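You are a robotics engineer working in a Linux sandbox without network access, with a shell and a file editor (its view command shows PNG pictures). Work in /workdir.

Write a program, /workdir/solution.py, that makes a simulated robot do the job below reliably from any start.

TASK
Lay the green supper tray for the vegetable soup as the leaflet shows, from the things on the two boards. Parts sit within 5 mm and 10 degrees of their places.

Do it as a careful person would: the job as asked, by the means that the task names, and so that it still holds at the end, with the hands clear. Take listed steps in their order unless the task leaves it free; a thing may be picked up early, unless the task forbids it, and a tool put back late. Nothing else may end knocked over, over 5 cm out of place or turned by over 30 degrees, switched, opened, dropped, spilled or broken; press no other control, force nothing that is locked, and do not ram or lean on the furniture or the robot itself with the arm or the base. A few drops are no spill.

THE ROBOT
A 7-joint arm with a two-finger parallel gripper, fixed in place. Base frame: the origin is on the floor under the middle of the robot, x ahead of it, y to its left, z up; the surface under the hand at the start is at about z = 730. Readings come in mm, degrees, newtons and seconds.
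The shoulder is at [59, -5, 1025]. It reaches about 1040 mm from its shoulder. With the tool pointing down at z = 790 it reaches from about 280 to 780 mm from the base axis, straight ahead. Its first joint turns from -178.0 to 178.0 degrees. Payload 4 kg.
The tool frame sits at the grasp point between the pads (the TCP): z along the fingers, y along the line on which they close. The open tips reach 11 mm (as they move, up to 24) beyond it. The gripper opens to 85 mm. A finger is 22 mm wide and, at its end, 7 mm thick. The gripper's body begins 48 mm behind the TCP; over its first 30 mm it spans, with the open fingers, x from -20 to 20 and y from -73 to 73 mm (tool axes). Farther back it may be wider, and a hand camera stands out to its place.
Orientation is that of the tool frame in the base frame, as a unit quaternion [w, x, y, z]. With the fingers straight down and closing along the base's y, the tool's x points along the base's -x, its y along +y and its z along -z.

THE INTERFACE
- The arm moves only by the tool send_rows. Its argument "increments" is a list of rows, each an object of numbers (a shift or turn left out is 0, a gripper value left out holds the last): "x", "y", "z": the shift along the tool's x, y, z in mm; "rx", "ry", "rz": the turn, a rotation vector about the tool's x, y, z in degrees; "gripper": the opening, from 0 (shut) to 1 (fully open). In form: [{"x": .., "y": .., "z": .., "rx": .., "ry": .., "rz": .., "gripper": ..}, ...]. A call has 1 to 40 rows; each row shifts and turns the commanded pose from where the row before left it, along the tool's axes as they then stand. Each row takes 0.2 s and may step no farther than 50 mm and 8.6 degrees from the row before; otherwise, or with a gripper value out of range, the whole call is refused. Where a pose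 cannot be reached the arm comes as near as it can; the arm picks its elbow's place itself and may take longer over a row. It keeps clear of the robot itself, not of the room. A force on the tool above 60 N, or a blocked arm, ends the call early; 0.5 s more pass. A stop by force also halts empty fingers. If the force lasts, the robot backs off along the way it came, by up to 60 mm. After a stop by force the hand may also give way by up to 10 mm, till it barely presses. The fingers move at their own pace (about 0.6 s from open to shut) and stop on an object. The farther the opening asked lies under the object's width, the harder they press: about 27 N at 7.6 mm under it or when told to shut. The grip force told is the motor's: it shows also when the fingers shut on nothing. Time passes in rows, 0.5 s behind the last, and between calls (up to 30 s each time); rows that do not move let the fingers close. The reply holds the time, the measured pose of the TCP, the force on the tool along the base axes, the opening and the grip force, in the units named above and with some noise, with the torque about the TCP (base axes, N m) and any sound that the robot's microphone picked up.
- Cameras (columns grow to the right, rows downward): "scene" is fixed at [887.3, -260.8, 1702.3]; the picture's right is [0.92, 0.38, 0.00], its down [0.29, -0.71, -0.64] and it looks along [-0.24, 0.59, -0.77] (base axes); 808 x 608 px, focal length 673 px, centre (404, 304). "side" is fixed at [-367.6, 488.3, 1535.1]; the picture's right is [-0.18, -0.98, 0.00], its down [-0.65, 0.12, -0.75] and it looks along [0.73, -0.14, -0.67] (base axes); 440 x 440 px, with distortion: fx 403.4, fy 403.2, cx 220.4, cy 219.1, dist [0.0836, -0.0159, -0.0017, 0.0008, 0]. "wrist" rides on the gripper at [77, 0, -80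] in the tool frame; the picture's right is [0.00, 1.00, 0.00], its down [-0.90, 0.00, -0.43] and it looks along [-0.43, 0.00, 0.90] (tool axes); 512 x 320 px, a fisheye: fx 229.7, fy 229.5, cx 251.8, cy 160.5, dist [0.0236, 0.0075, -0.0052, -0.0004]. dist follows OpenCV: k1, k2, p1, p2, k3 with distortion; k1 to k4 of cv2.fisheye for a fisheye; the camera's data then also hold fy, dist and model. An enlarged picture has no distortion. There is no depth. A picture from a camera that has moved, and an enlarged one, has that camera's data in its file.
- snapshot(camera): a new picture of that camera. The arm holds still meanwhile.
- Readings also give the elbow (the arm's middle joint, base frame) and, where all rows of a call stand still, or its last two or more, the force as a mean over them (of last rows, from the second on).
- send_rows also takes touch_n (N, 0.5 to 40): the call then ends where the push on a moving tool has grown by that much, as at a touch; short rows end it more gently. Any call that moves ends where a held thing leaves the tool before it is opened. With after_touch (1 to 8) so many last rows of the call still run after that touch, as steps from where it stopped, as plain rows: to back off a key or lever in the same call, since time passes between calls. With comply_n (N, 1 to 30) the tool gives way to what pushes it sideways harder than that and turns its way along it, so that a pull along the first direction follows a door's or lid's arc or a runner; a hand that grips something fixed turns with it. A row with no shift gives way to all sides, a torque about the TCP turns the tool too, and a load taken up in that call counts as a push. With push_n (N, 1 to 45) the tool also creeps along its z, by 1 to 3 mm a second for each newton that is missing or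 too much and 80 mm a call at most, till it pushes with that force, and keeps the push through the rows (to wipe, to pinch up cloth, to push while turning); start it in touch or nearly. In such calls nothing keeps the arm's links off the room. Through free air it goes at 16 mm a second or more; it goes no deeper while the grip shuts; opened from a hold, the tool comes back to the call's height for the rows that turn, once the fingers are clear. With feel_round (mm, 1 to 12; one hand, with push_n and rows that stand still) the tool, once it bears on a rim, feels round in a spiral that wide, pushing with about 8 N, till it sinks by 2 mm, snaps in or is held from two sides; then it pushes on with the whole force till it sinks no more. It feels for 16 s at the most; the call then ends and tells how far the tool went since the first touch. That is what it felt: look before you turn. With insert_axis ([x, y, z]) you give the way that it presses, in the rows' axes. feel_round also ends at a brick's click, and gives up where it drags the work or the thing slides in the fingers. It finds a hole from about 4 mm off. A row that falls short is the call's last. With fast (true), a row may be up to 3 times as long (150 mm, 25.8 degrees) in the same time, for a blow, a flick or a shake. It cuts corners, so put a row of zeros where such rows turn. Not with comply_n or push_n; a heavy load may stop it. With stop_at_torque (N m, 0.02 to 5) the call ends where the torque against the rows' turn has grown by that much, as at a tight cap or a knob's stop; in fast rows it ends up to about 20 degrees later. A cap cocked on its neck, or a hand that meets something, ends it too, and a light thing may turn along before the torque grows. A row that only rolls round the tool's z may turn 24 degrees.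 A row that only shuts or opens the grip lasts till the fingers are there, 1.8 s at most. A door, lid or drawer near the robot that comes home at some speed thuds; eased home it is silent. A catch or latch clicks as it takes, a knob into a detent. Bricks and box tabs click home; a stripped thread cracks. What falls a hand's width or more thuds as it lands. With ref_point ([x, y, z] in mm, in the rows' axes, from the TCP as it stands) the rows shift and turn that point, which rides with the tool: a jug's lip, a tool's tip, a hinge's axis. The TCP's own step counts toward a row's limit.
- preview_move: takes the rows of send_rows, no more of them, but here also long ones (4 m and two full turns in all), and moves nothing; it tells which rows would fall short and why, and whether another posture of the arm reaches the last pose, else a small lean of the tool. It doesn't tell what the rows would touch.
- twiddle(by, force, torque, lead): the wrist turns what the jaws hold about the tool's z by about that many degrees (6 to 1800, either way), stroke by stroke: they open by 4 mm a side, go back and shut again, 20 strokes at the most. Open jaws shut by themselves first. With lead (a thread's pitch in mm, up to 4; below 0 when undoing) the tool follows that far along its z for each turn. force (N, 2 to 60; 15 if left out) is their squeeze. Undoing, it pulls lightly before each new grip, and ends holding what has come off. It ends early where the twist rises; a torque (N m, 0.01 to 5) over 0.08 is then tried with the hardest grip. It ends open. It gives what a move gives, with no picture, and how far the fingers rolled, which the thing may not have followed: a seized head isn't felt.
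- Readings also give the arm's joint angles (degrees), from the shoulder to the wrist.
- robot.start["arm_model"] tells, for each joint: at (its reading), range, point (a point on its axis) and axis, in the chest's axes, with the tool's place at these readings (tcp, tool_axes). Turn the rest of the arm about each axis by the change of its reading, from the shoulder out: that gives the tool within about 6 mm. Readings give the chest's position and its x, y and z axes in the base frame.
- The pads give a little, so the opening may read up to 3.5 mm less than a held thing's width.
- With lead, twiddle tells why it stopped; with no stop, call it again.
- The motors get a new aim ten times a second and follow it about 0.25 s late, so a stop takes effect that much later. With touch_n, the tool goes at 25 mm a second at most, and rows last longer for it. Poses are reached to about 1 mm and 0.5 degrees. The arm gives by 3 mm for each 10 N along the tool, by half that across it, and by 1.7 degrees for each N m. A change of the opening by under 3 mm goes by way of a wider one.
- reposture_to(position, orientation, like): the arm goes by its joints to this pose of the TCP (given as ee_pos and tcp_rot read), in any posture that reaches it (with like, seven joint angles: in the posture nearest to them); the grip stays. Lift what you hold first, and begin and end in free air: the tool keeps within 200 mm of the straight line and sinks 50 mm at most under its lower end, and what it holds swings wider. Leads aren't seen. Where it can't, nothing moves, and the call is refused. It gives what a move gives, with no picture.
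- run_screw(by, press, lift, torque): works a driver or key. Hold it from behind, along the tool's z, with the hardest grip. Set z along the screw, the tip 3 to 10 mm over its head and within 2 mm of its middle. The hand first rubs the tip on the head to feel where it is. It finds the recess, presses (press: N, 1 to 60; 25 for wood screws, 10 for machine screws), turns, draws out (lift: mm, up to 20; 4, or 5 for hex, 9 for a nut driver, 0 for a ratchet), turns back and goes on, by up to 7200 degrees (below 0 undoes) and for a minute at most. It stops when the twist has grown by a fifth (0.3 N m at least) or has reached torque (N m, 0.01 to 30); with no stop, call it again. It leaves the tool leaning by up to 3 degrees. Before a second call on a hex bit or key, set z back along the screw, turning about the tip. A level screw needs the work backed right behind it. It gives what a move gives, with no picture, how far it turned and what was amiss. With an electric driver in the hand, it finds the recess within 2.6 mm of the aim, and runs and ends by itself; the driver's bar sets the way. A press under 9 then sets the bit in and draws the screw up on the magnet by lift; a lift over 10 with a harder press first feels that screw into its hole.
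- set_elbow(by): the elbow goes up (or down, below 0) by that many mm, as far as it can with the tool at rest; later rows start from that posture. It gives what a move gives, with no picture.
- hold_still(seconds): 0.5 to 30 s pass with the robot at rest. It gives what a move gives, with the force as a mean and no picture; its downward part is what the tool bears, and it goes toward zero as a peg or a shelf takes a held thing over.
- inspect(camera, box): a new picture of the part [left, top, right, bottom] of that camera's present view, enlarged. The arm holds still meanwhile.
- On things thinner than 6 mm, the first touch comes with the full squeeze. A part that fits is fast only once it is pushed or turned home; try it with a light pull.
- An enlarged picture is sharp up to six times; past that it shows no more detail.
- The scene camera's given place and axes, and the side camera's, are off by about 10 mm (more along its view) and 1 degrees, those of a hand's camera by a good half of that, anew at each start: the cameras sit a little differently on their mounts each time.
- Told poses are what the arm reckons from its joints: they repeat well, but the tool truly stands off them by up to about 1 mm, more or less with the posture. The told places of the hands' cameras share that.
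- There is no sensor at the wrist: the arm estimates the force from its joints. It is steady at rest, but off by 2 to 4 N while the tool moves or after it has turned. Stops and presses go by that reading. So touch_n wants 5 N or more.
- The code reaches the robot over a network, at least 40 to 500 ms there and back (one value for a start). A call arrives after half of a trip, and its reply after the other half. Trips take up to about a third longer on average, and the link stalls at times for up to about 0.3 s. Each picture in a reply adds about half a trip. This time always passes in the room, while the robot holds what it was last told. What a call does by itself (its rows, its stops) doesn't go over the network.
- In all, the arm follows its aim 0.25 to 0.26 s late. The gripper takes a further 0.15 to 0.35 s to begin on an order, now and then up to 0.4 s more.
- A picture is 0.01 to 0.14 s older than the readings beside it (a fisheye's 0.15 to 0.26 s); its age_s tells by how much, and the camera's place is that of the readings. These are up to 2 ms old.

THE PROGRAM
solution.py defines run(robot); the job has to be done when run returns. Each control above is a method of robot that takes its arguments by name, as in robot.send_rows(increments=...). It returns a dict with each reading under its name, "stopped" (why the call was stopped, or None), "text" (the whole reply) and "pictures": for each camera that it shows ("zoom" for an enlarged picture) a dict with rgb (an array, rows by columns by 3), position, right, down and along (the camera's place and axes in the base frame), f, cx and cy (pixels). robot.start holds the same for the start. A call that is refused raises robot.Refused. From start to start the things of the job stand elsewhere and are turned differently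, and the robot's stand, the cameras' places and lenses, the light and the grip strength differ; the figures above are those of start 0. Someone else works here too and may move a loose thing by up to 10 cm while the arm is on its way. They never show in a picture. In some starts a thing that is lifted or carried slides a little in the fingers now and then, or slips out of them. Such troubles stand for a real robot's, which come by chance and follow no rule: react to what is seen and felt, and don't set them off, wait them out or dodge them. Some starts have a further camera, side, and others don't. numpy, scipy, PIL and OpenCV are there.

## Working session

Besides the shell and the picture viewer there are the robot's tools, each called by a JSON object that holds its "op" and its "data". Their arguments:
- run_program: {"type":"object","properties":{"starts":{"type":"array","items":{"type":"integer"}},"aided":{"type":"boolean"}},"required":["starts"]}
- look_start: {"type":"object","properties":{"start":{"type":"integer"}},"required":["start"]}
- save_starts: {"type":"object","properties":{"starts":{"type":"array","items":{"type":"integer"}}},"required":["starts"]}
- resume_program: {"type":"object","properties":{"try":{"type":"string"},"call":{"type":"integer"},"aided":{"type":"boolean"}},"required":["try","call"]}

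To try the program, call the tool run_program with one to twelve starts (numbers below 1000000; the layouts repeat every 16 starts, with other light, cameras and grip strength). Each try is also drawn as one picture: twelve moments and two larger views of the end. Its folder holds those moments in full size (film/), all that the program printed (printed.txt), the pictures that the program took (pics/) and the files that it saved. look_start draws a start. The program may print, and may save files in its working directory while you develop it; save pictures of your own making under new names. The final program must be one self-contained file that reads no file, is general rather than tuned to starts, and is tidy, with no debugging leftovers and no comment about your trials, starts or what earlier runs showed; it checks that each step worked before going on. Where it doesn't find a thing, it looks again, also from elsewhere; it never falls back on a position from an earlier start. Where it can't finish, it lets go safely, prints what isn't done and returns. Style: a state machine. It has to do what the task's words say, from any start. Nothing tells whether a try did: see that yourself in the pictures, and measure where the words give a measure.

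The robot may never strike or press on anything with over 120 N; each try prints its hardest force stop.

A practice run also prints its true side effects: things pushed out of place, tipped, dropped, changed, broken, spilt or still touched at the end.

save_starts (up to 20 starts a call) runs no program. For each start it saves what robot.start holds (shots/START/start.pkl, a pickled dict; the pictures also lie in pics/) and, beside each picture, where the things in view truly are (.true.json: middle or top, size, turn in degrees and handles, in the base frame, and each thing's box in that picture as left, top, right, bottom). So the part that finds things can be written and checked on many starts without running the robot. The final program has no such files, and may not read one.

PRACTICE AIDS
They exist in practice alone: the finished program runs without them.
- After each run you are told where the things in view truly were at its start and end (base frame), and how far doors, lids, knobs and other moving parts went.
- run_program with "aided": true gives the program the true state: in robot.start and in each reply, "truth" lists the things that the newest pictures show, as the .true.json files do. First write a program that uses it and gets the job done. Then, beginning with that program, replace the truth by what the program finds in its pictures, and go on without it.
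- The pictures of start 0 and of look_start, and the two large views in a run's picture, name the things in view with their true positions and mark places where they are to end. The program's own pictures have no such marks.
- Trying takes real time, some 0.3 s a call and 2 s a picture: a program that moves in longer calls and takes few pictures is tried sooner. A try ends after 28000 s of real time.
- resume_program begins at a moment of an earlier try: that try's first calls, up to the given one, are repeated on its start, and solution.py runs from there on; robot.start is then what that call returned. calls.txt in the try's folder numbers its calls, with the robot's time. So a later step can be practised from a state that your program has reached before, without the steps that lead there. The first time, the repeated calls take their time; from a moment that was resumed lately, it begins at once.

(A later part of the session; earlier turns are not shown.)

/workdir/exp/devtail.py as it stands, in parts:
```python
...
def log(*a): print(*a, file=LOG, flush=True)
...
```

View /workdir/viz/t.png

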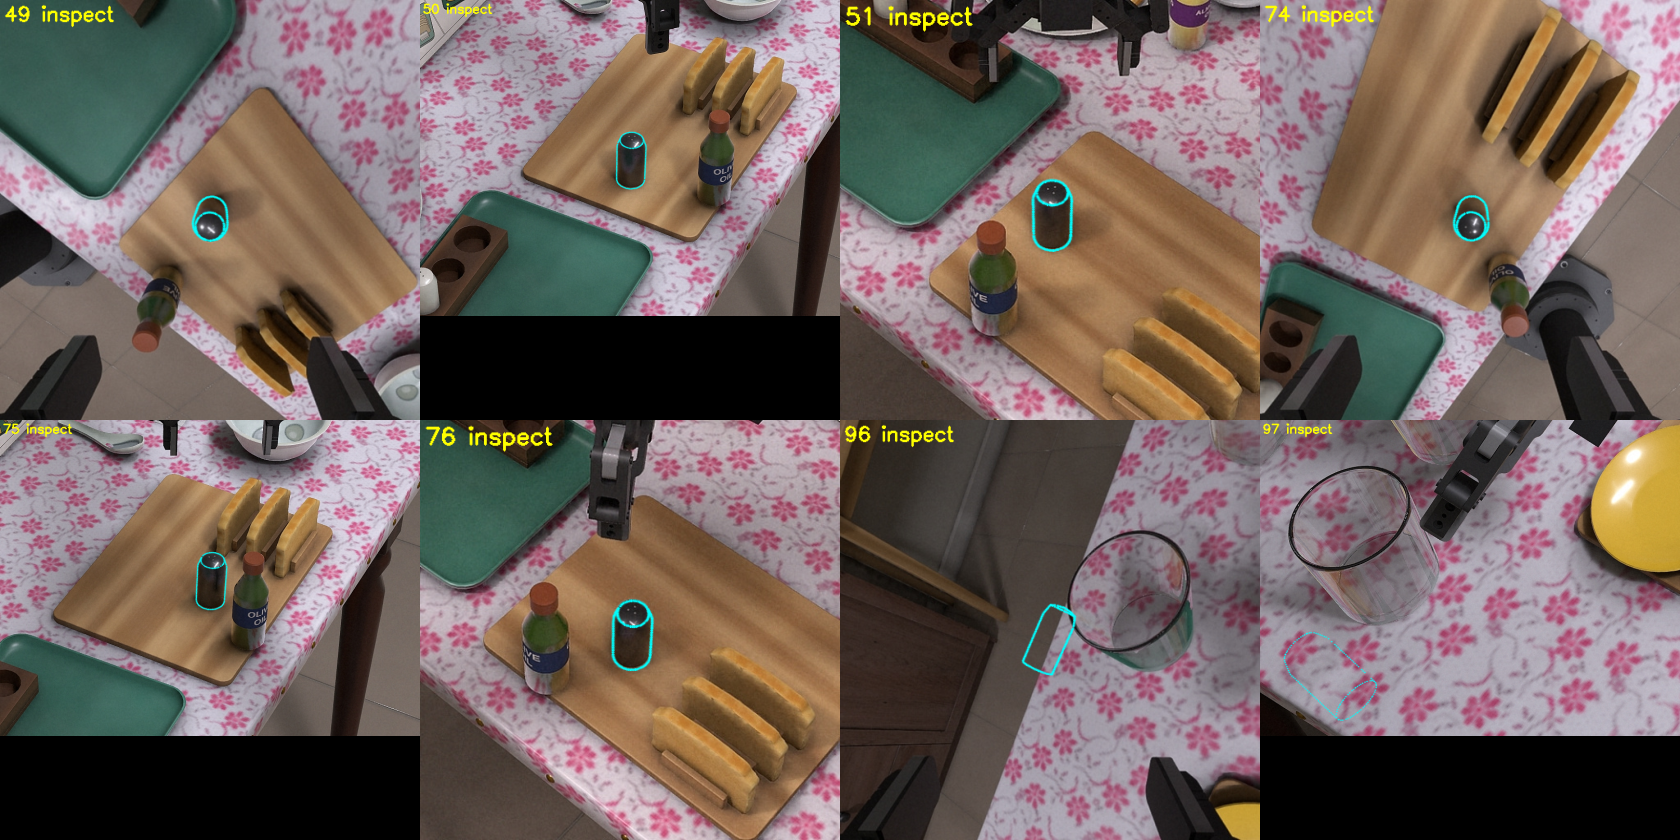

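```bash
cd /workdir && cat > merit.py <<'E'
import re,glob,sys,collections,numpy as np
D=collections.defaultdict(list)
for f in sorted(sum([glob.glob(f'runs/{p}/log.txt') for p in sys.argv[1:]],[])):
    st=None
    for l in open(f):
        m=re.match(r'([A-Z_]+) ',l)
        if m: st=m[1]
        m=re.match(r'\s+fit (.*?) ([\d.]+) (\d+) sup ([\d.]+) fill ([\d.]+) seen ([\d.]+)',l)
        if m and float(m[6])>0.6:
            s,fl=float(m[4]),float(m[5])
            D[m[1],st].append((s*min(fl/.5,1),s,fl))
for k in sorted(D):
    a=np.array(D[k]); 
    if k[1] in('SEARCH',): continue
    print(f'{k[0]:18}{k[1]:9}{len(a):4}','merit',np.percentile(a[:,0],[0,3,10,50]).round(2),'sup',np.percentile(a[:,1],[3,50]).round(2),'fill',np.percentile(a[:,2],[3,50]).round(2))
E
python merit.py '014_*' '015_*'; ls runs
```

```text
almond oil cruet  ALIGN      34 merit [0.42 0.42 0.43 0.46] sup [0.42 0.46] fill [0.57 0.65]
almond oil cruet  APPROACH   27 merit [0.5  0.5  0.52 0.56] sup [0.5  0.56] fill [0.69 0.75]
almond oil cruet  INSPECT    41 merit [0.5  0.5  0.51 0.56] sup [0.5  0.56] fill [0.71 0.77]
almond oil cruet  LIFT       21 merit [0.4  0.4  0.4  0.42] sup [0.4  0.42] fill [0.6  0.65]
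almond oil cruet  REVIEW     19 merit [0.55 0.55 0.56 0.58] sup [0.55 0.58] fill [0.73 0.78]
almond oil cruet  VERIFY     75 merit [0.56 0.56 0.56 0.59] sup [0.56 0.59] fill [0.7  0.77]
bowl              ALIGN      36 merit [0.46 0.47 0.47 0.51] sup [0.47 0.51] fill [0.75 0.83]
bowl              APPROACH   27 merit [0.44 0.44 0.47 0.51] sup [0.44 0.51] fill [0.76 0.83]
bowl              INSPECT    40 merit [0.35 0.36 0.42 0.46] sup [0.36 0.46] fill [0.75 0.82]
bowl              LIFT       18 merit [0.41 0.42 0.45 0.47] sup [0.42 0.47] fill [0.54 0.8 ]
bowl              REVIEW     18 merit [0.38 0.38 0.39 0.43] sup [0.38 0.43] fill [0.83 0.85]
bowl              VERIFY     62 merit [0.36 0.37 0.38 0.43] sup [0.37 0.43] fill [0.82 0.84]
cruet block       ALIGN     243 merit [0.6  0.61 0.64 0.73] sup [0.61 0.73] fill [0.56 0.69]
cruet block       APPROACH   26 merit [0.34 0.57 0.66 0.75] sup [0.57 0.75] fill [0.54 0.7 ]
cruet block       INSPECT    30 merit [0.4  0.43 0.46 0.74] sup [0.43 0.74] fill [0.52 0.73]
cruet block       LIFT       18 merit [0.74 0.74 0.75 0.76] sup [0.74 0.76] fill [0.71 0.76]
cruet block       REVIEW     18 merit [0.53 0.54 0.56 0.58] sup [0.54 0.58] fill [0.64 0.67]
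cruet block       VERIFY    141 merit [0.54 0.56 0.57 0.65] sup [0.56 0.65] fill [0.62 0.72]
olive oil cruet   ALIGN      48 merit [0.22 0.26 0.34 0.41] sup [0.26 0.41] fill [0.5  0.57]
olive oil cruet   APPROACH   27 merit [0.24 0.24 0.36 0.46] sup [0.41 0.47] fill [0.3  0.64]
olive oil cruet   INSPECT    51 merit [0.41 0.41 0.43 0.48] sup [0.41 0.48] fill [0.64 0.74]
olive oil cruet   LIFT       39 merit [0.1  0.19 0.22 0.39] sup [0.2  0.39] fill [0.32 0.6 ]
olive oil cruet   REVIEW     19 merit [0.47 0.48 0.48 0.51] sup [0.48 0.51] fill [0.71 0.75]
olive oil cruet   VERIFY     85 merit [0.42 0.47 0.49 0.54] sup [0.47 0.54] fill [0.68 0.74]
pepper pot        ALIGN      45 merit [0.28 0.35 0.41 0.47] sup [0.36 0.47] fill [0.47 0.53]
pepper pot        APPROACH   29 merit [0.   0.37 0.46 0.5 ] sup [0.37 0.5 ] fill [0.36 0.65]
pepper pot        INSPECT    57 merit [0.   0.11 0.24 0.47] sup [0.13 0.49] fill [0.3  0.57]
pepper pot        LIFT       18 merit [0.44 0.45 0.45 0.55] sup [0.46 0.56] fill [0.46 0.54]
pepper pot        REVIEW     18 merit [0.45 0.46 0.46 0.55] sup [0.47 0.55] fill [0.47 0.5 ]
pepper pot        VERIFY     92 merit [0.46 0.48 0.5  0.56] sup [0.48 0.56] fill [0.48 0.54]
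salt pot          ALIGN      40 merit [0.49 0.52 0.55 0.6 ] sup [0.52 0.6 ] fill [0.64 0.7 ]
salt pot          APPROACH   30 merit [0.49 0.49 0.5  0.57] sup [0.49 0.57] fill [0.6  0.81]
salt pot          INSPECT    41 merit [0.43 0.48 0.51 0.6 ] sup [0.48 0.6 ] fill [0.73 0.82]
salt pot          LIFT       20 merit [0.4  0.41 0.46 0.52] sup [0.43 0.52] fill [0.47 0.69]
salt pot          REVIEW     18 merit [0.7  0.72 0.73 0.77] sup [0.72 0.77] fill [0.81 0.84]
salt pot          VERIFY    101 merit [0.56 0.7  0.71 0.75] sup [0.7  0.75] fill [0.77 0.85]
saucer            ALIGN     106 merit [0.21 0.28 0.33 0.53] sup [0.29 0.57] fill [0.38 0.62]
saucer            APPROACH   29 merit [0.64 0.64 0.65 0.72] sup [0.64 0.72] fill [0.69 0.87]
saucer            INSPECT    37 merit [0.29 0.52 0.58 0.64] sup [0.58 0.64] fill [0.43 0.81]
saucer            LIFT       23 merit [0.24 0.28 0.32 0.59] sup [0.34 0.59] fill [0.4  0.82]
saucer            REVIEW     18 merit [0.53 0.53 0.53 0.58] sup [0.56 0.59] fill [0.47 0.57]
saucer            VERIFY     83 merit [0.45 0.51 0.55 0.6 ] sup [0.56 0.6 ] fill [0.44 0.61]
spoon             ALIGN      30 merit [0.49 0.5  0.5  0.59] sup [0.5  0.59] fill [0.64 0.7 ]
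spoon             APPROACH   24 merit [0.62 0.63 0.63 0.72] sup [0.63 0.72] fill [0.74 0.8 ]
spoon             INSPECT    43 merit [0.62 0.67 0.69 0.77] sup [0.67 0.77] fill [0.67 0.83]
spoon             LIFT       16 merit [0.58 0.58 0.61 0.64] sup [0.58 0.64] fill [0.71 0.76]
spoon             REVIEW     17 merit [0.66 0.68 0.71 0.73] sup [0.68 0.73] fill [0.71 0.74]
spoon             VERIFY     21 merit [0.72 0.73 0.73 0.75] sup [0.73 0.75] fill [0.71 0.74]
toast             ALIGN     120 merit [0.38 0.4  0.41 0.51] sup [0.41 0.51] fill [0.46 0.59]
toast             APPROACH   80 merit [0.51 0.52 0.54 0.6 ] sup [0.52 0.6 ] fill [0.58 0.68]
toast             INSPECT   184 merit [0.32 0.38 0.42 0.51] sup [0.4  0.51] fill [0.44 0.64]
toast             LIFT       54 merit [0.4  0.43 0.45 0.5 ] sup [0.43 0.5 ] fill [0.54 0.61]
toast             REVIEW     54 merit [0.39 0.4  0.42 0.49] sup [0.42 0.49] fill [0.47 0.56]
toast             VERIFY    140 merit [0.24 0.32 0.38 0.45] sup [0.4  0.45] fill [0.41 0.55]
toast rack        ALIGN     176 merit [0.25 0.29 0.34 0.49] sup [0.4  0.49] fill [0.34 0.57]
toast rack        APPROACH   24 merit [0.43 0.49 0.52 0.57] sup [0.52 0.57] fill [0.53 0.82]
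toast rack        INSPECT    43 merit [0.21 0.21 0.27 0.52] sup [0.36 0.52] fill [0.29 0.77]
toast rack        LIFT       16 merit [0.41 0.41 0.48 0.57] sup [0.48 0.57] fill [0.43 0.68]
toast rack        REVIEW     18 merit [0.24 0.25 0.26 0.29] sup [0.36 0.38] fill [0.35 0.38]
toast rack        VERIFY     82 merit [0.2  0.24 0.3  0.46] sup [0.34 0.46] fill [0.33 0.64]
tray              ALIGN      58 merit [0.39 0.42 0.44 0.48] sup [0.42 0.48] fill [0.56 0.79]
tray              INSPECT    15 merit [0.42 0.43 0.45 0.5 ] sup [0.43 0.5 ] fill [0.57 0.77]
tray              REVIEW     18 merit [0.48 0.49 0.49 0.5 ] sup [0.49 0.5 ] fill [0.66 0.73]
tray              VERIFY    198 merit [0.43 0.46 0.48 0.52] sup [0.46 0.52] fill [0.65 0.83]
002_start0
003_start1
003_start3
004_start9
005_start0
006_start1
006_start4
007_start4
008_start0
009_start16
009_start17
010_start18
010_start19
010_start20
010_start21
010_start22
010_start23
010_start24
010_start25
010_start26
010_start27
010_start28
010_start29
011_start30
011_start31
012_start4
013_start0
013_start14
013_start7
013_start9
014_start0
014_start7
015_start33
015_start34
015_start35
015_start37
015_start38
015_start40
```

```bash
cd /workdir && grep -n -A60 '^INSPECT cruet block' runs/015_start37/log.txt | head -70 | cut -c1-190; grep -n '=> verify\|=> review' runs/015_start37/log.txt | cut -c1-150
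```

```text
56:INSPECT cruet block t28.3
57-    f 27 t53.5 z 215 err [ 0.4 -0.2 -0.9] [-0.3 -0.4  0.3] F [-3.5, 1.6, 2.7] gap 85.3 j [ 11  -8  74 -55]   
58-    pic 16 wrist
59-    pic 17 scene
60-    pic 18 side
61-      fit cruet block 3.0 3 sup 0.76 fill 0.78 seen 3.0 moved [-0.4  0.2  0.4] [ 0.   0.  -0.1]
62-      fit cruet block 1.5 3 sup 0.76 fill 0.78 seen 3.0 moved [-0.  -0.   0.1] [0. 0. 0.]
63-      fit salt pot 1.5 3 sup 0.52 fill 0.85 seen 2.9 moved [-0.2 -0.1 -0. ] [ 0.4  0.1 -0.2]
64-      fit pepper pot 1.5 3 sup 0.56 fill 0.76 seen 3.0 moved [-0.5 -0.3 -0.2] [0.4 0.1 1.2]
65-      fit olive oil cruet 1.5 3 sup 0.46 fill 0.75 seen 2.7 moved [ 0.4 -0.2 -0. ] [-0.1  0.2 -0. ]
66-      fit almond oil cruet 1.5 3 sup 0.58 fill 0.75 seen 3.0 moved [-0.3  1.2 -0.1] [-0. -0.  0.]
67-      fit toast 1.5 3 sup 0.51 fill 0.62 seen 2.7 moved [-1.2  0.9 -0.2] [-0.3  0.2 -0. ]
68-      fit toast 1.5 3 sup 0.50 fill 0.44 seen 2.1 moved [-0.8  1.1 -0.2] [ 0.  -0.1  0.1]
69-      fit toast 1.5 3 sup 0.48 fill 0.47 seen 2.7 moved [-1.   1.3 -0.2] [ 0.3 -0.4 -0.1]
70-  => inspect APPROACH cpu 1.1 cost 0.1 lean 0 strain 0.0 at [305.3  72.2   9.1] tilt 0 grip [ 0.   0.  12.5] TRUE err [-1.4  0.1  2.6] yaw 0.2 tilt 0
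71-APPROACH cruet block t53.5
72-    f 5 t56.5 z 164 err [ 0.6 -1.1 -0.4] [-0.1  0.1 -0.2] F [-3.1, 0.9, 2.0] gap 68.0 j [ 11  -8  67 -54]   
73-    f 4 t58.0 z 76 err [-0.  -1.  -0.3] [-0.1  0.1 -0.2] F [-4.9, 0.8, 3.0] gap 68.3 j [ 10  -9  55 -53]   
74-    pic 19 wrist
75-      fit cruet block 4.0 1 sup 0.75 fill 0.70 seen 1.0 moved [0.5 0.4 0.8] [-0.2 -0.1  0. ]
76-      fit cruet block 3.0 4 sup 0.75 fill 0.77 seen 4.0 moved [0.3 0.2 0.6] [ 0. -0.  0.]
77-      fit cruet block 1.5 4 sup 0.75 fill 0.77 seen 4.0 moved [ 0.  -0.   0.5] [ 0. -0.  0.]
78-  => approach GRASP cpu 0.2  TRUE err [-1.   0.2  3. ] yaw 0.2 tilt 0
79-GRASP cruet block t58.0
80-    f 1 t59.0 z 77 err [ 0.4  0.2 -0.4] [-0.1  0.1 -0.1] F [-4.4, 1.4, 3.2] gap 68.0 j [ 10  -9  56 -53]   
81-    f 7 t60.9 z 44 err [ 0.4 -0.  -0.9] [-0.1  0.1 -0.1] F [2.7, 0.6, 0.2] gap 68.0 j [ 10 -10  52 -53] {'touch_n': 8}  
82-    f 2 t63.0 z 45 err [ 0.5 -0.1 -0.2] [ 0.  -0.   0.3] F [0.0, 0.2, 0.1] gap 54.0 j [ 10 -10  52 -53]   
83-  => grasp LIFT cpu 0.0  
84-LIFT cruet block t63.0
85-    f 4 t65.1 z 70 err [-0.7 -0.4 -0.7] [-0.1  0.   0.2] F [0.0, 0.8, -2.5] gap 54.0 j [ 10 -10  55 -53]   
86-    pic 20 wrist
87-    pic 21 scene
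88-    pic 22 side
89-      fit cruet block 0.8 3 sup 0.76 fill 0.76 seen 2.0 moved [-0.2 -0.   0.4] [ 0.2 -0.1  0.3]
90-      fit cruet block 6.0 3 sup 0.76 fill 0.76 seen 2.0 moved [-0.3 -0.   0.5] [ 0.3 -0.1  0.3]
91-  => lift CARRY cpu 0.2 hold change [-0.1  0.2 -0.4] [ 0.2 -0.1 -0.3] support  TRUE err [-0.8 -0.3  3.4] yaw 0.2 tilt 0
92-CARRY cruet block t65.1
93-    f 17 t69.5 z 76 err [-0.1  0.2 -0.4] [-0.1 -0.   0.1] F [1.2, 0.2, -1.5] gap 54.0 j [ 11 -10  46 -80]   
94-  => carry ALIGN cpu 0.1  
95-ALIGN cruet block t69.5
96-    pic 23 wrist
97-    pic 24 scene
98-    pic 25 side
99-      fit cruet block 0.8 3 sup 0.80 fill 0.79 seen 2.1 moved [-0.2 -0.2  0.7] [0.1 0.  0.2]
100-      fit cruet block 6.0 3 sup 0.80 fill 0.79 seen 2.1 moved [-0.3 -0.3  0.8] [0.2 0.  0.2]
101-      fit tray 1.5 3 sup 0.52 fill 0.89 seen 2.1 moved [-1.1 -0.7  0.1] [-0.  -0.2 -0. ]
102-    f 1 t70.8 z 76 err [-0.2  0.4 -0.8] [0.1 0.2 0.2] F [3.1, -0.7, -1.6] gap 54.0 j [ 11 -10  45 -81]   
103-    f 5 t72.4 z 52 err [-0.9  0.3 -0.3] [0.1 0.2 0.2] F [-2.9, -1.1, -2.4] gap 54.0 j [ 11 -11  42 -80] {'touch_n': 8}  
104-  => align ALIGN cpu 0.3 hold change [-0.   0.3 -0.7] [ 0.1 -0.1 -0.2] support TRUE err [ 0.2 -1.   2.6] yaw -0.4 tilt 0 TRUE err [ 0.1 -0.4  3.1] yaw -0.5 tilt 0
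105-ALIGN cruet block t72.4
106-    pic 26 wrist
107-    pic 27 scene
108-    pic 28 side
109-      fit cruet block 0.8 3 sup 0.80 fill 0.77 seen 2.1 moved [-0.2 -0.2  0.9] [0.1 0.  0.2]
110-      fit cruet block 6.0 3 sup 0.80 fill 0.77 seen 2.1 moved [-0.2 -0.3  1.1] [0.1 0.  0.2]
111-      fit tray 1.5 3 sup 0.47 fill 0.91 seen 1.9 moved [-0.3  0.6  0.2] [-0.3  0.1  0.2]
112-    f 1 t73.7 z 53 err [-0.6  0.7  0.2] [0.1 0.2 0.1] F [-3.4, -1.0, -1.2] gap 54.0 j [ 11 -11  42 -80]   
113-    f 1 t74.8 z 52 err [ 0.3 -0.6 -0.2] [ 0.1 -0.3 -0.1] F [-3.2, 1.2, -1.4] gap 54.0 j [ 10 -11  42 -79]   
114-  => align LOWER cpu 0.4 hold change [ 0.   0.3 -0.9] [ 0.  -0.1 -0.2] support TRUE err [ 0.2 -1.   2.6] yaw -0.4 tilt 0 TRUE err [-0.5 -1.   3.1] yaw -0.5 tilt 0
115-LOWER cruet block t74.8
116-    f 7 t76.7 z 40 err [-0.3  0.1  7.5] [ 0.  -0.1 -0.1] F [1.1, -0.8, 2.2] gap 54.0 j [ 10 -12  40 -79] {'touch_n': 6} stopped in row 7: the force on the tool changed by as much as was 
--
1392:INSPECT cruet block t616.8
1393-    f 16 t621.4 z 182 err [-0.8  1.  -0.2] [0.1 0.2 0.4] F [-2.1, 2.2, -1.4] gap 85.3 j [ -2 -38  65 -21]   
1394-    pic 266 wrist
1395-    pic 267 scene
1396-    pic 268 side
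1397-      fit cruet block 3.0 3 sup 0.78 fill 0.77 seen 2.0 moved [-0.  -0.9 -2. ] [-7.9  6.8 -0.4]
1398-      fit cruet block 1.5 3 sup 0.77 fill 0.76 seen 2.0 moved [-0.3  0.1  0.3] [ 0.2 -0.1  0. ]
1399-      fit tray 1.5 3 sup 0.48 fill 0.69 seen 1.0 moved [0.6 1.1 0.1] [ 0.1  0.  -0.3]
131:  => verify CHOOSE cpu 0.3 offset [0.8 0.3] [-0.7  0.3  0.2] TRUE err [-2.7 -1.9  2.4] yaw 0.0 tilt 0
209:  => verify CHOOSE cpu 0.4 offset [0.6 0.1] [0.5 0.  0.3] TRUE err [-1.2 -3.3  4. ] yaw -0.0 tilt 0
286:  => verify CHOOSE cpu 0.4 offset [1.3 0.1] [ 1.1 -0.7 -0.1] TRUE err [-0.8 -0.3  3.5] yaw 0.0 tilt 0
365:  => verify CHOOSE cpu 0.5 offset [1.7 0.2] [ 1.5 -0.6 -0.2] TRUE err [-0.2 -0.9  3.1] yaw 0.0 tilt 0
450:  => verify CHOOSE cpu 0.6 offset [1.4 0.1] [ 0.7 -1.2 -0.2] TRUE err [-0.7  0.5  2.4] yaw -0.0 tilt 0
529:  => verify CHOOSE cpu 0.6 offset [1.1 0.5] [-0.9  0.2  0.6] TRUE err [-0.8 -1.3  1.9] yaw 0.0 tilt 0
614:  => verify CHOOSE cpu 0.7 offset [0.5 0.1] [0.2 0.4 0.3] TRUE err [-1.5 -0.4  2.2] yaw 0.0 tilt 0
694:  => verify CHOOSE cpu 0.7 offset [0.6 0.3] [ 0.5 -0.3 -0.1] TRUE err [-2.   0.8  2.1] yaw 0.6 tilt 0
779:  => verify CHOOSE cpu 0.7 offset [0.5 0.3] [-0.2 -0.4  0. ] TRUE err [-1.2 -0.4  2.3] yaw -0.1 tilt 0
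864:  => verify CHOOSE cpu 0.8 offset [0.9 0.1] [-0.9  0.3 -0.2] TRUE err [-0.2  0.8  2. ] yaw -0.4 tilt 0
950:  => verify CHOOSE cpu 1.3 offset [1.4 0.2] [ 0.8 -1.  -0.1] TRUE err [-0.4  0.2  2.1] yaw 0.3 tilt 0
1033:  => verify CHOOSE cpu 0.9 offset [1.4 0.3] [-1.   0.8  0.4] TRUE err [-1.3 -0.5  4.5] yaw -0.3 tilt 23
1072:  => review CHOOSE cpu 2.2 [ 5.4 11.1] [ 3.8 11.2] [ 4.8 11.1] [ 8.1 10.9] [ 6.7 11.1] [0.9 0.3] [0.7 0.1] [1.  0.3] [1.  0.5] [1.9 1.5] [1.1 0.3
1148:  => verify CHOOSE cpu 1.1 offset [1.5 0.1] [ 0.5 -1.4  0.4] TRUE err [-1.2 -0.9  2.6] yaw -0.0 tilt 0
1232:  => verify CHOOSE cpu 0.3 offset [1.8 0.1] [ 1.  -1.5  0.2] TRUE err [-2.  -1.3  2.7] yaw -0.0 tilt 0
1311:  => verify CHOOSE cpu 0.3 offset [1.6 0.5] [-1.3  0.4  0.2] TRUE err [-0.9  1.2  1.9] yaw -0.0 tilt 0
1389:  => verify CHOOSE cpu 0.3 offset [0.7 0.1] [-0.6  0.  -0.1] TRUE err [-1.   0.   2.1] yaw -0.0 tilt 0
1474:  => verify CHOOSE cpu 0.7 offset [0.7 0.3] [-0.1 -0.6  0.3] TRUE err [-1.  -1.3  2.4] yaw -0.3 tilt 0
1558:  => verify CHOOSE cpu 0.8 offset [1.  0.2] [ 0.9 -0.1  0.2] TRUE err [-0.2 -1.   3.9] yaw -0.0 tilt 0
1662:  => verify CHOOSE cpu 0.9 offset [1.4 0.2] [-0.4  1.2 -0.3] TRUE err [-1.6 -0.3  3.4] yaw 0.0 tilt 0
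1753:  => verify CHOOSE cpu 0.9 offset [0.5 0.3] [-0.3 -0.1 -0.2] TRUE err [-1.4  0.   2.4] yaw 0.0 tilt 0
1848:  => verify CHOOSE cpu 1.0 offset [0.5 0.2] [ 0.3 -0.4 -0.2] TRUE err [-2.  -0.1  2.2] yaw -0.0 tilt 0
1886:  => review END cpu 2.7 [1.  0.6] [1.1 0.4] [1.  0.3] [1.3 0.3] [1.1 0.3] [0.8 0.2] [0.5 0.1] [1.3 0.1] [0.4 0.5] [1.2 1.5] [1.3 0.2] [1.1 0.5] 
```

```bash
cd /workdir && sed -n 1034,1072p runs/015_start37/log.txt | cut -c1-170; echo; grep -n '=> verify\|=> review' runs/015_start38/log.txt | cut -c1-150; grep -n '^INSPECT' runs/015_start38/log.txt | tr '\n' ';'
```

```text
CHOOSE spoon t469.1
  => choose REVIEW cpu 0.0  
REVIEW spoon t469.1
    f 8 t472.3 z 236 err [-0.8 -0.1 -0.5] [-0.1 -0.1 -0.1] F [-1.1, 2.5, -1.5] gap 85.3 j [ -2   1  42 -46]   
    pic 201 wrist
    pic 202 scene
    pic 203 side
    f 8 t475.2 z 224 err [ 0.2  0.9 -0.8] [-0.  -0.1 -0.2] F [-1.4, 0.2, -1.5] gap 85.3 j [-21 -19  55  35]   
    pic 204 wrist
      fit tray 3.0 4 sup 0.53 fill 0.70 seen 1.6 moved [ 0.2 -1.5  0.5] [ 0.1 -0.2 -0.1]
      fit tray 1.5 4 sup 0.53 fill 0.70 seen 1.6 moved [ 0.1 -0.   0.2] [ 0.1 -0.2  0. ]
      fit cruet block 3.0 4 sup 0.56 fill 0.78 seen 1.8 moved [0.3 1.5 2.2] [ 7.2 -6.   0. ]
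      fit cruet block 3.0 4 sup 0.57 fill 0.78 seen 1.8 moved [0.3 0.1 0.6] [ 1.4 -1.1  0.1]
      fit salt pot 3.0 4 sup 0.81 fill 0.89 seen 3.0 moved [ 2.3  2.  -0.8] [-7.2  7.5  1.3]
      fit salt pot 1.5 4 sup 0.81 fill 0.86 seen 3.1 moved [ 0.4 -1.6 -0.2] [ 0.2  0.  -0. ]
      fit pepper pot 3.0 4 sup 0.52 fill 0.48 seen 2.3 moved [ 2.7  2.3 -1.5] [-7.2  6.   1.4]
      fit pepper pot 1.5 4 sup 0.52 fill 0.45 seen 2.4 moved [-1.1 -2.  -0.5] [ 0.1 -0.1 -0.1]
      fit olive oil cruet 3.0 4 sup 0.52 fill 0.78 seen 3.9 moved [ 5.7  7.2 -3.8] [-8.2  7.   1.7]
      fit olive oil cruet 3.0 4 sup 0.51 fill 0.78 seen 3.9 moved [-0.2  0.1 -0.3] [-0.1  0.1 -0.6]
      fit olive oil cruet 1.5 4 sup 0.47 fill 0.77 seen 3.9 moved [ 0.9 -2.9 -0.9] [0.6 0.1 0.2]
      fit almond oil cruet 3.0 4 sup 0.60 fill 0.81 seen 4.0 moved [ 5.5  6.  -0.6] [-8.2  7.4 -2.2]
      fit almond oil cruet 3.0 4 sup 0.59 fill 0.81 seen 4.0 moved [-0.  -0.  -0.1] [-0.   0.  -0.4]
      fit almond oil cruet 1.5 4 sup 0.58 fill 0.80 seen 4.0 moved [-0.3 -0.5 -0.6] [ 0.2 -0.1 -0.2]
      fit saucer 3.0 4 sup 0.60 fill 0.59 seen 1.1 moved [ 0.2 -0.2  1.8] [0.6 0.3 0.1]
      fit saucer 1.5 4 sup 0.59 fill 0.61 seen 1.1 moved [-0.2  0.1  0.3] [ 0.   0.1 -0.1]
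      fit bowl 3.0 4 sup 0.44 fill 0.85 seen 4.0 moved [ 0.3 -0.1  0.7] [ 0.1  0.  -0.5]
      fit bowl 1.5 4 sup 0.43 fill 0.85 seen 4.0 moved [-0.1  0.2  0.3] [ 0.1  0.1 -0.4]
      fit toast rack 3.0 4 sup 0.39 fill 0.38 seen 1.7 moved [0.9 0.  1.1] [0.3 0.4 0.5]
      fit toast rack 1.5 4 sup 0.38 fill 0.37 seen 1.7 moved [ 0.1 -0.2  0.2] [ 0.  0. -0.]
      search toast rack sup 0.08 fill 0.58 seen 2.9 [ 137.6 -173.5   37.2] tilt 10
      fit toast 3.0 4 sup 0.49 fill 0.61 seen 3.6 moved [-0.3  1.  -1.1] [ 0.8 -0.1  0.1]
      fit toast 1.5 4 sup 0.48 fill 0.61 seen 3.6 moved [-0.  -0.7 -0.2] [ 0.3 -0.2  0. ]
      fit toast 3.0 4 sup 0.44 fill 0.47 seen 3.7 moved [-0.8  0.8 -0.7] [-0.1  0.1 -1.6]
      fit toast 1.5 4 sup 0.44 fill 0.47 seen 3.7 moved [ 0.2 -0.  -0.2] [-0.  0. -0.]
      fit toast 3.0 4 sup 0.50 fill 0.55 seen 3.6 moved [-0.9  0.9 -0.6] [-0.2  0.2 -0.4]
      fit toast 1.5 4 sup 0.50 fill 0.55 seen 3.6 moved [ 0.2  0.  -0.1] [-0.   0.1 -0. ]
      fit spoon 3.0 4 sup 0.73 fill 0.71 seen 3.3 moved [0.2 0.1 2. ] [1.7 2.3 0.3]
      fit spoon 1.5 4 sup 0.71 fill 0.75 seen 3.3 moved [0.2 0.1 0.6] [ 0.2  0.3 -0.3]
  => review CHOOSE cpu 2.2 [ 5.4 11.1] [ 3.8 11.2] [ 4.8 11.1] [ 8.1 10.9] [ 6.7 11.1] [0.9 0.3] [0.7 0.1] [1.  0.3] [1.  0.5] [1.9 1.5] [1.1 0.3] [1.5 0.6] 

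132:  => verify CHOOSE cpu 0.3 offset [1.4 0.6] [1.2 0.6 0.2] TRUE err [-1.4 -0.3  0.3] yaw 0.2 tilt 0
212:  => verify CHOOSE cpu 0.4 offset [1.3 0.3] [ 0.8 -1.   0.3] TRUE err [-1.8 -0.4  1.6] yaw -0.0 tilt 0
292:  => verify CHOOSE cpu 0.5 offset [0.6 0.6] [ 0.3 -0.5  0.2] TRUE err [-1.5 -1.2  2.1] yaw 0.0 tilt 0
371:  => verify CHOOSE cpu 0.5 offset [0.6 0.3] [0.5 0.  0. ] TRUE err [-0.2 -0.6  1. ] yaw -0.0 tilt 0
453:  => verify CHOOSE cpu 0.6 offset [1.3 0.2] [ 1.1 -0.7 -0.1] TRUE err [-0.8  1.6  0.6] yaw -0.0 tilt 0
529:  => verify CHOOSE cpu 0.6 offset [4.7 0.9] [4.6 0.4 0.4] TRUE err [-0.7  0.1 -0.6] yaw -0.0 tilt 0
606:  => verify CHOOSE cpu 0.6 offset [1.7 1. ] [ 1.4 -0.2  0.6] TRUE err [-0.7  0.4 -0.5] yaw -0.0 tilt 0
687:  => verify CHOOSE cpu 0.7 offset [0.6 0.1] [-0.5 -0.2  0.2] TRUE err [-0.2 -0.4  0.8] yaw 0.0 tilt 0
768:  => verify CHOOSE cpu 0.7 offset [1.4 0.7] [ 1.2  0.1 -0.2] TRUE err [-0.8  1.3  0.6] yaw 0.2 tilt 0
853:  => verify CHOOSE cpu 0.8 offset [0.2 0.4] [-0.1 -0.1  0. ] TRUE err [-0.4  1.   1.4] yaw -0.3 tilt 0
946:  => verify CHOOSE cpu 1.2 offset [1.5 1.3] [-1.5 -0.2 -0.2] TRUE err [-1.5  1.4  0.4] yaw -0.6 tilt 0
1041:  => verify CHOOSE cpu 1.8 offset [5.4 5.3] [-1.2  0.7  5. ] TRUE err [-0.6  1.6  0.5] yaw -0.3 tilt 0
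1111:  => verify CHOOSE cpu 0.2 offset [1.7 0.5] [ 1.1 -1.3  0.4] TRUE err [-1.2  1.1  1.1] yaw -0.3 tilt 0
1200:  => verify CHOOSE cpu 0.3 offset [1.3 0.2] [-0.9 -0.7  0.5] TRUE err [-0.6  0.6  1.3] yaw -0.1 tilt 0
1276:  => verify CHOOSE cpu 0.3 offset [2.2 0.8] [-0.4 -2.   0.6] TRUE err [-0.1  0.3  1.2] yaw -0.4 tilt 0
1362:  => verify CHOOSE cpu 0.7 offset [0.9 0.3] [-0.3 -0.8  0.1] TRUE err [-0.1  0.2  0.9] yaw -0.2 tilt 0
1447:  => verify CHOOSE cpu 0.8 offset [0.6 0.3] [ 0.1 -0.6  0.1] TRUE err [-0.3 -0.   1.4] yaw -0.4 tilt 0
1534:  => verify CHOOSE cpu 1.2 offset [0.9 0.8] [-0.5  0.7 -0.2] TRUE err [-1.2  1.1  0.6] yaw -0.7 tilt 0
1628:  => verify CHOOSE cpu 1.7 offset [3.7 0.5] [ 0.3 -3.7 -0.1] TRUE err [-0.4  0.8  0.9] yaw 0.1 tilt 0
1709:  => verify CHOOSE cpu 0.8 offset [0.9 0.6] [-0.6 -0.5  0.4] TRUE err [-0.6 -0.4  3.1] yaw -0.1 tilt 23
1745:  => review END cpu 2.0 [2.  0.5] [1.2 0.4] [1.1 0.3] [1.  0.4] [1.3 0.5] [2.2 0.6] [0.7 0.2] [0.6 0.7] [0.7 0.3] [0.3 0.7] [0.8 0.9] [1.1 0.9] 
58:INSPECT cruet block t25.4;135:INSPECT salt pot t82.8;215:INSPECT pepper pot t113.0;295:INSPECT olive oil cruet t146.2;374:INSPECT almond oil cruet t182.7;456:INSPECT saucer t219.6;532:INSPECT saucer t253.3;609:INSPECT bowl t282.6;690:INSPECT toast rack t312.4;771:INSPECT toast t345.4;856:INSPECT toast t379.5;949:INSPECT toast t413.6;1044:INSPECT toast t448.1;1114:INSPECT toast t482.2;1203:INSPECT toast t518.6;1279:INSPECT toast rack t549.7;1365:INSPECT toast t577.0;1450:INSPECT toast t609.3;1537:INSPECT toast t643.1;1631:INSPECT spoon t676.4;
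```

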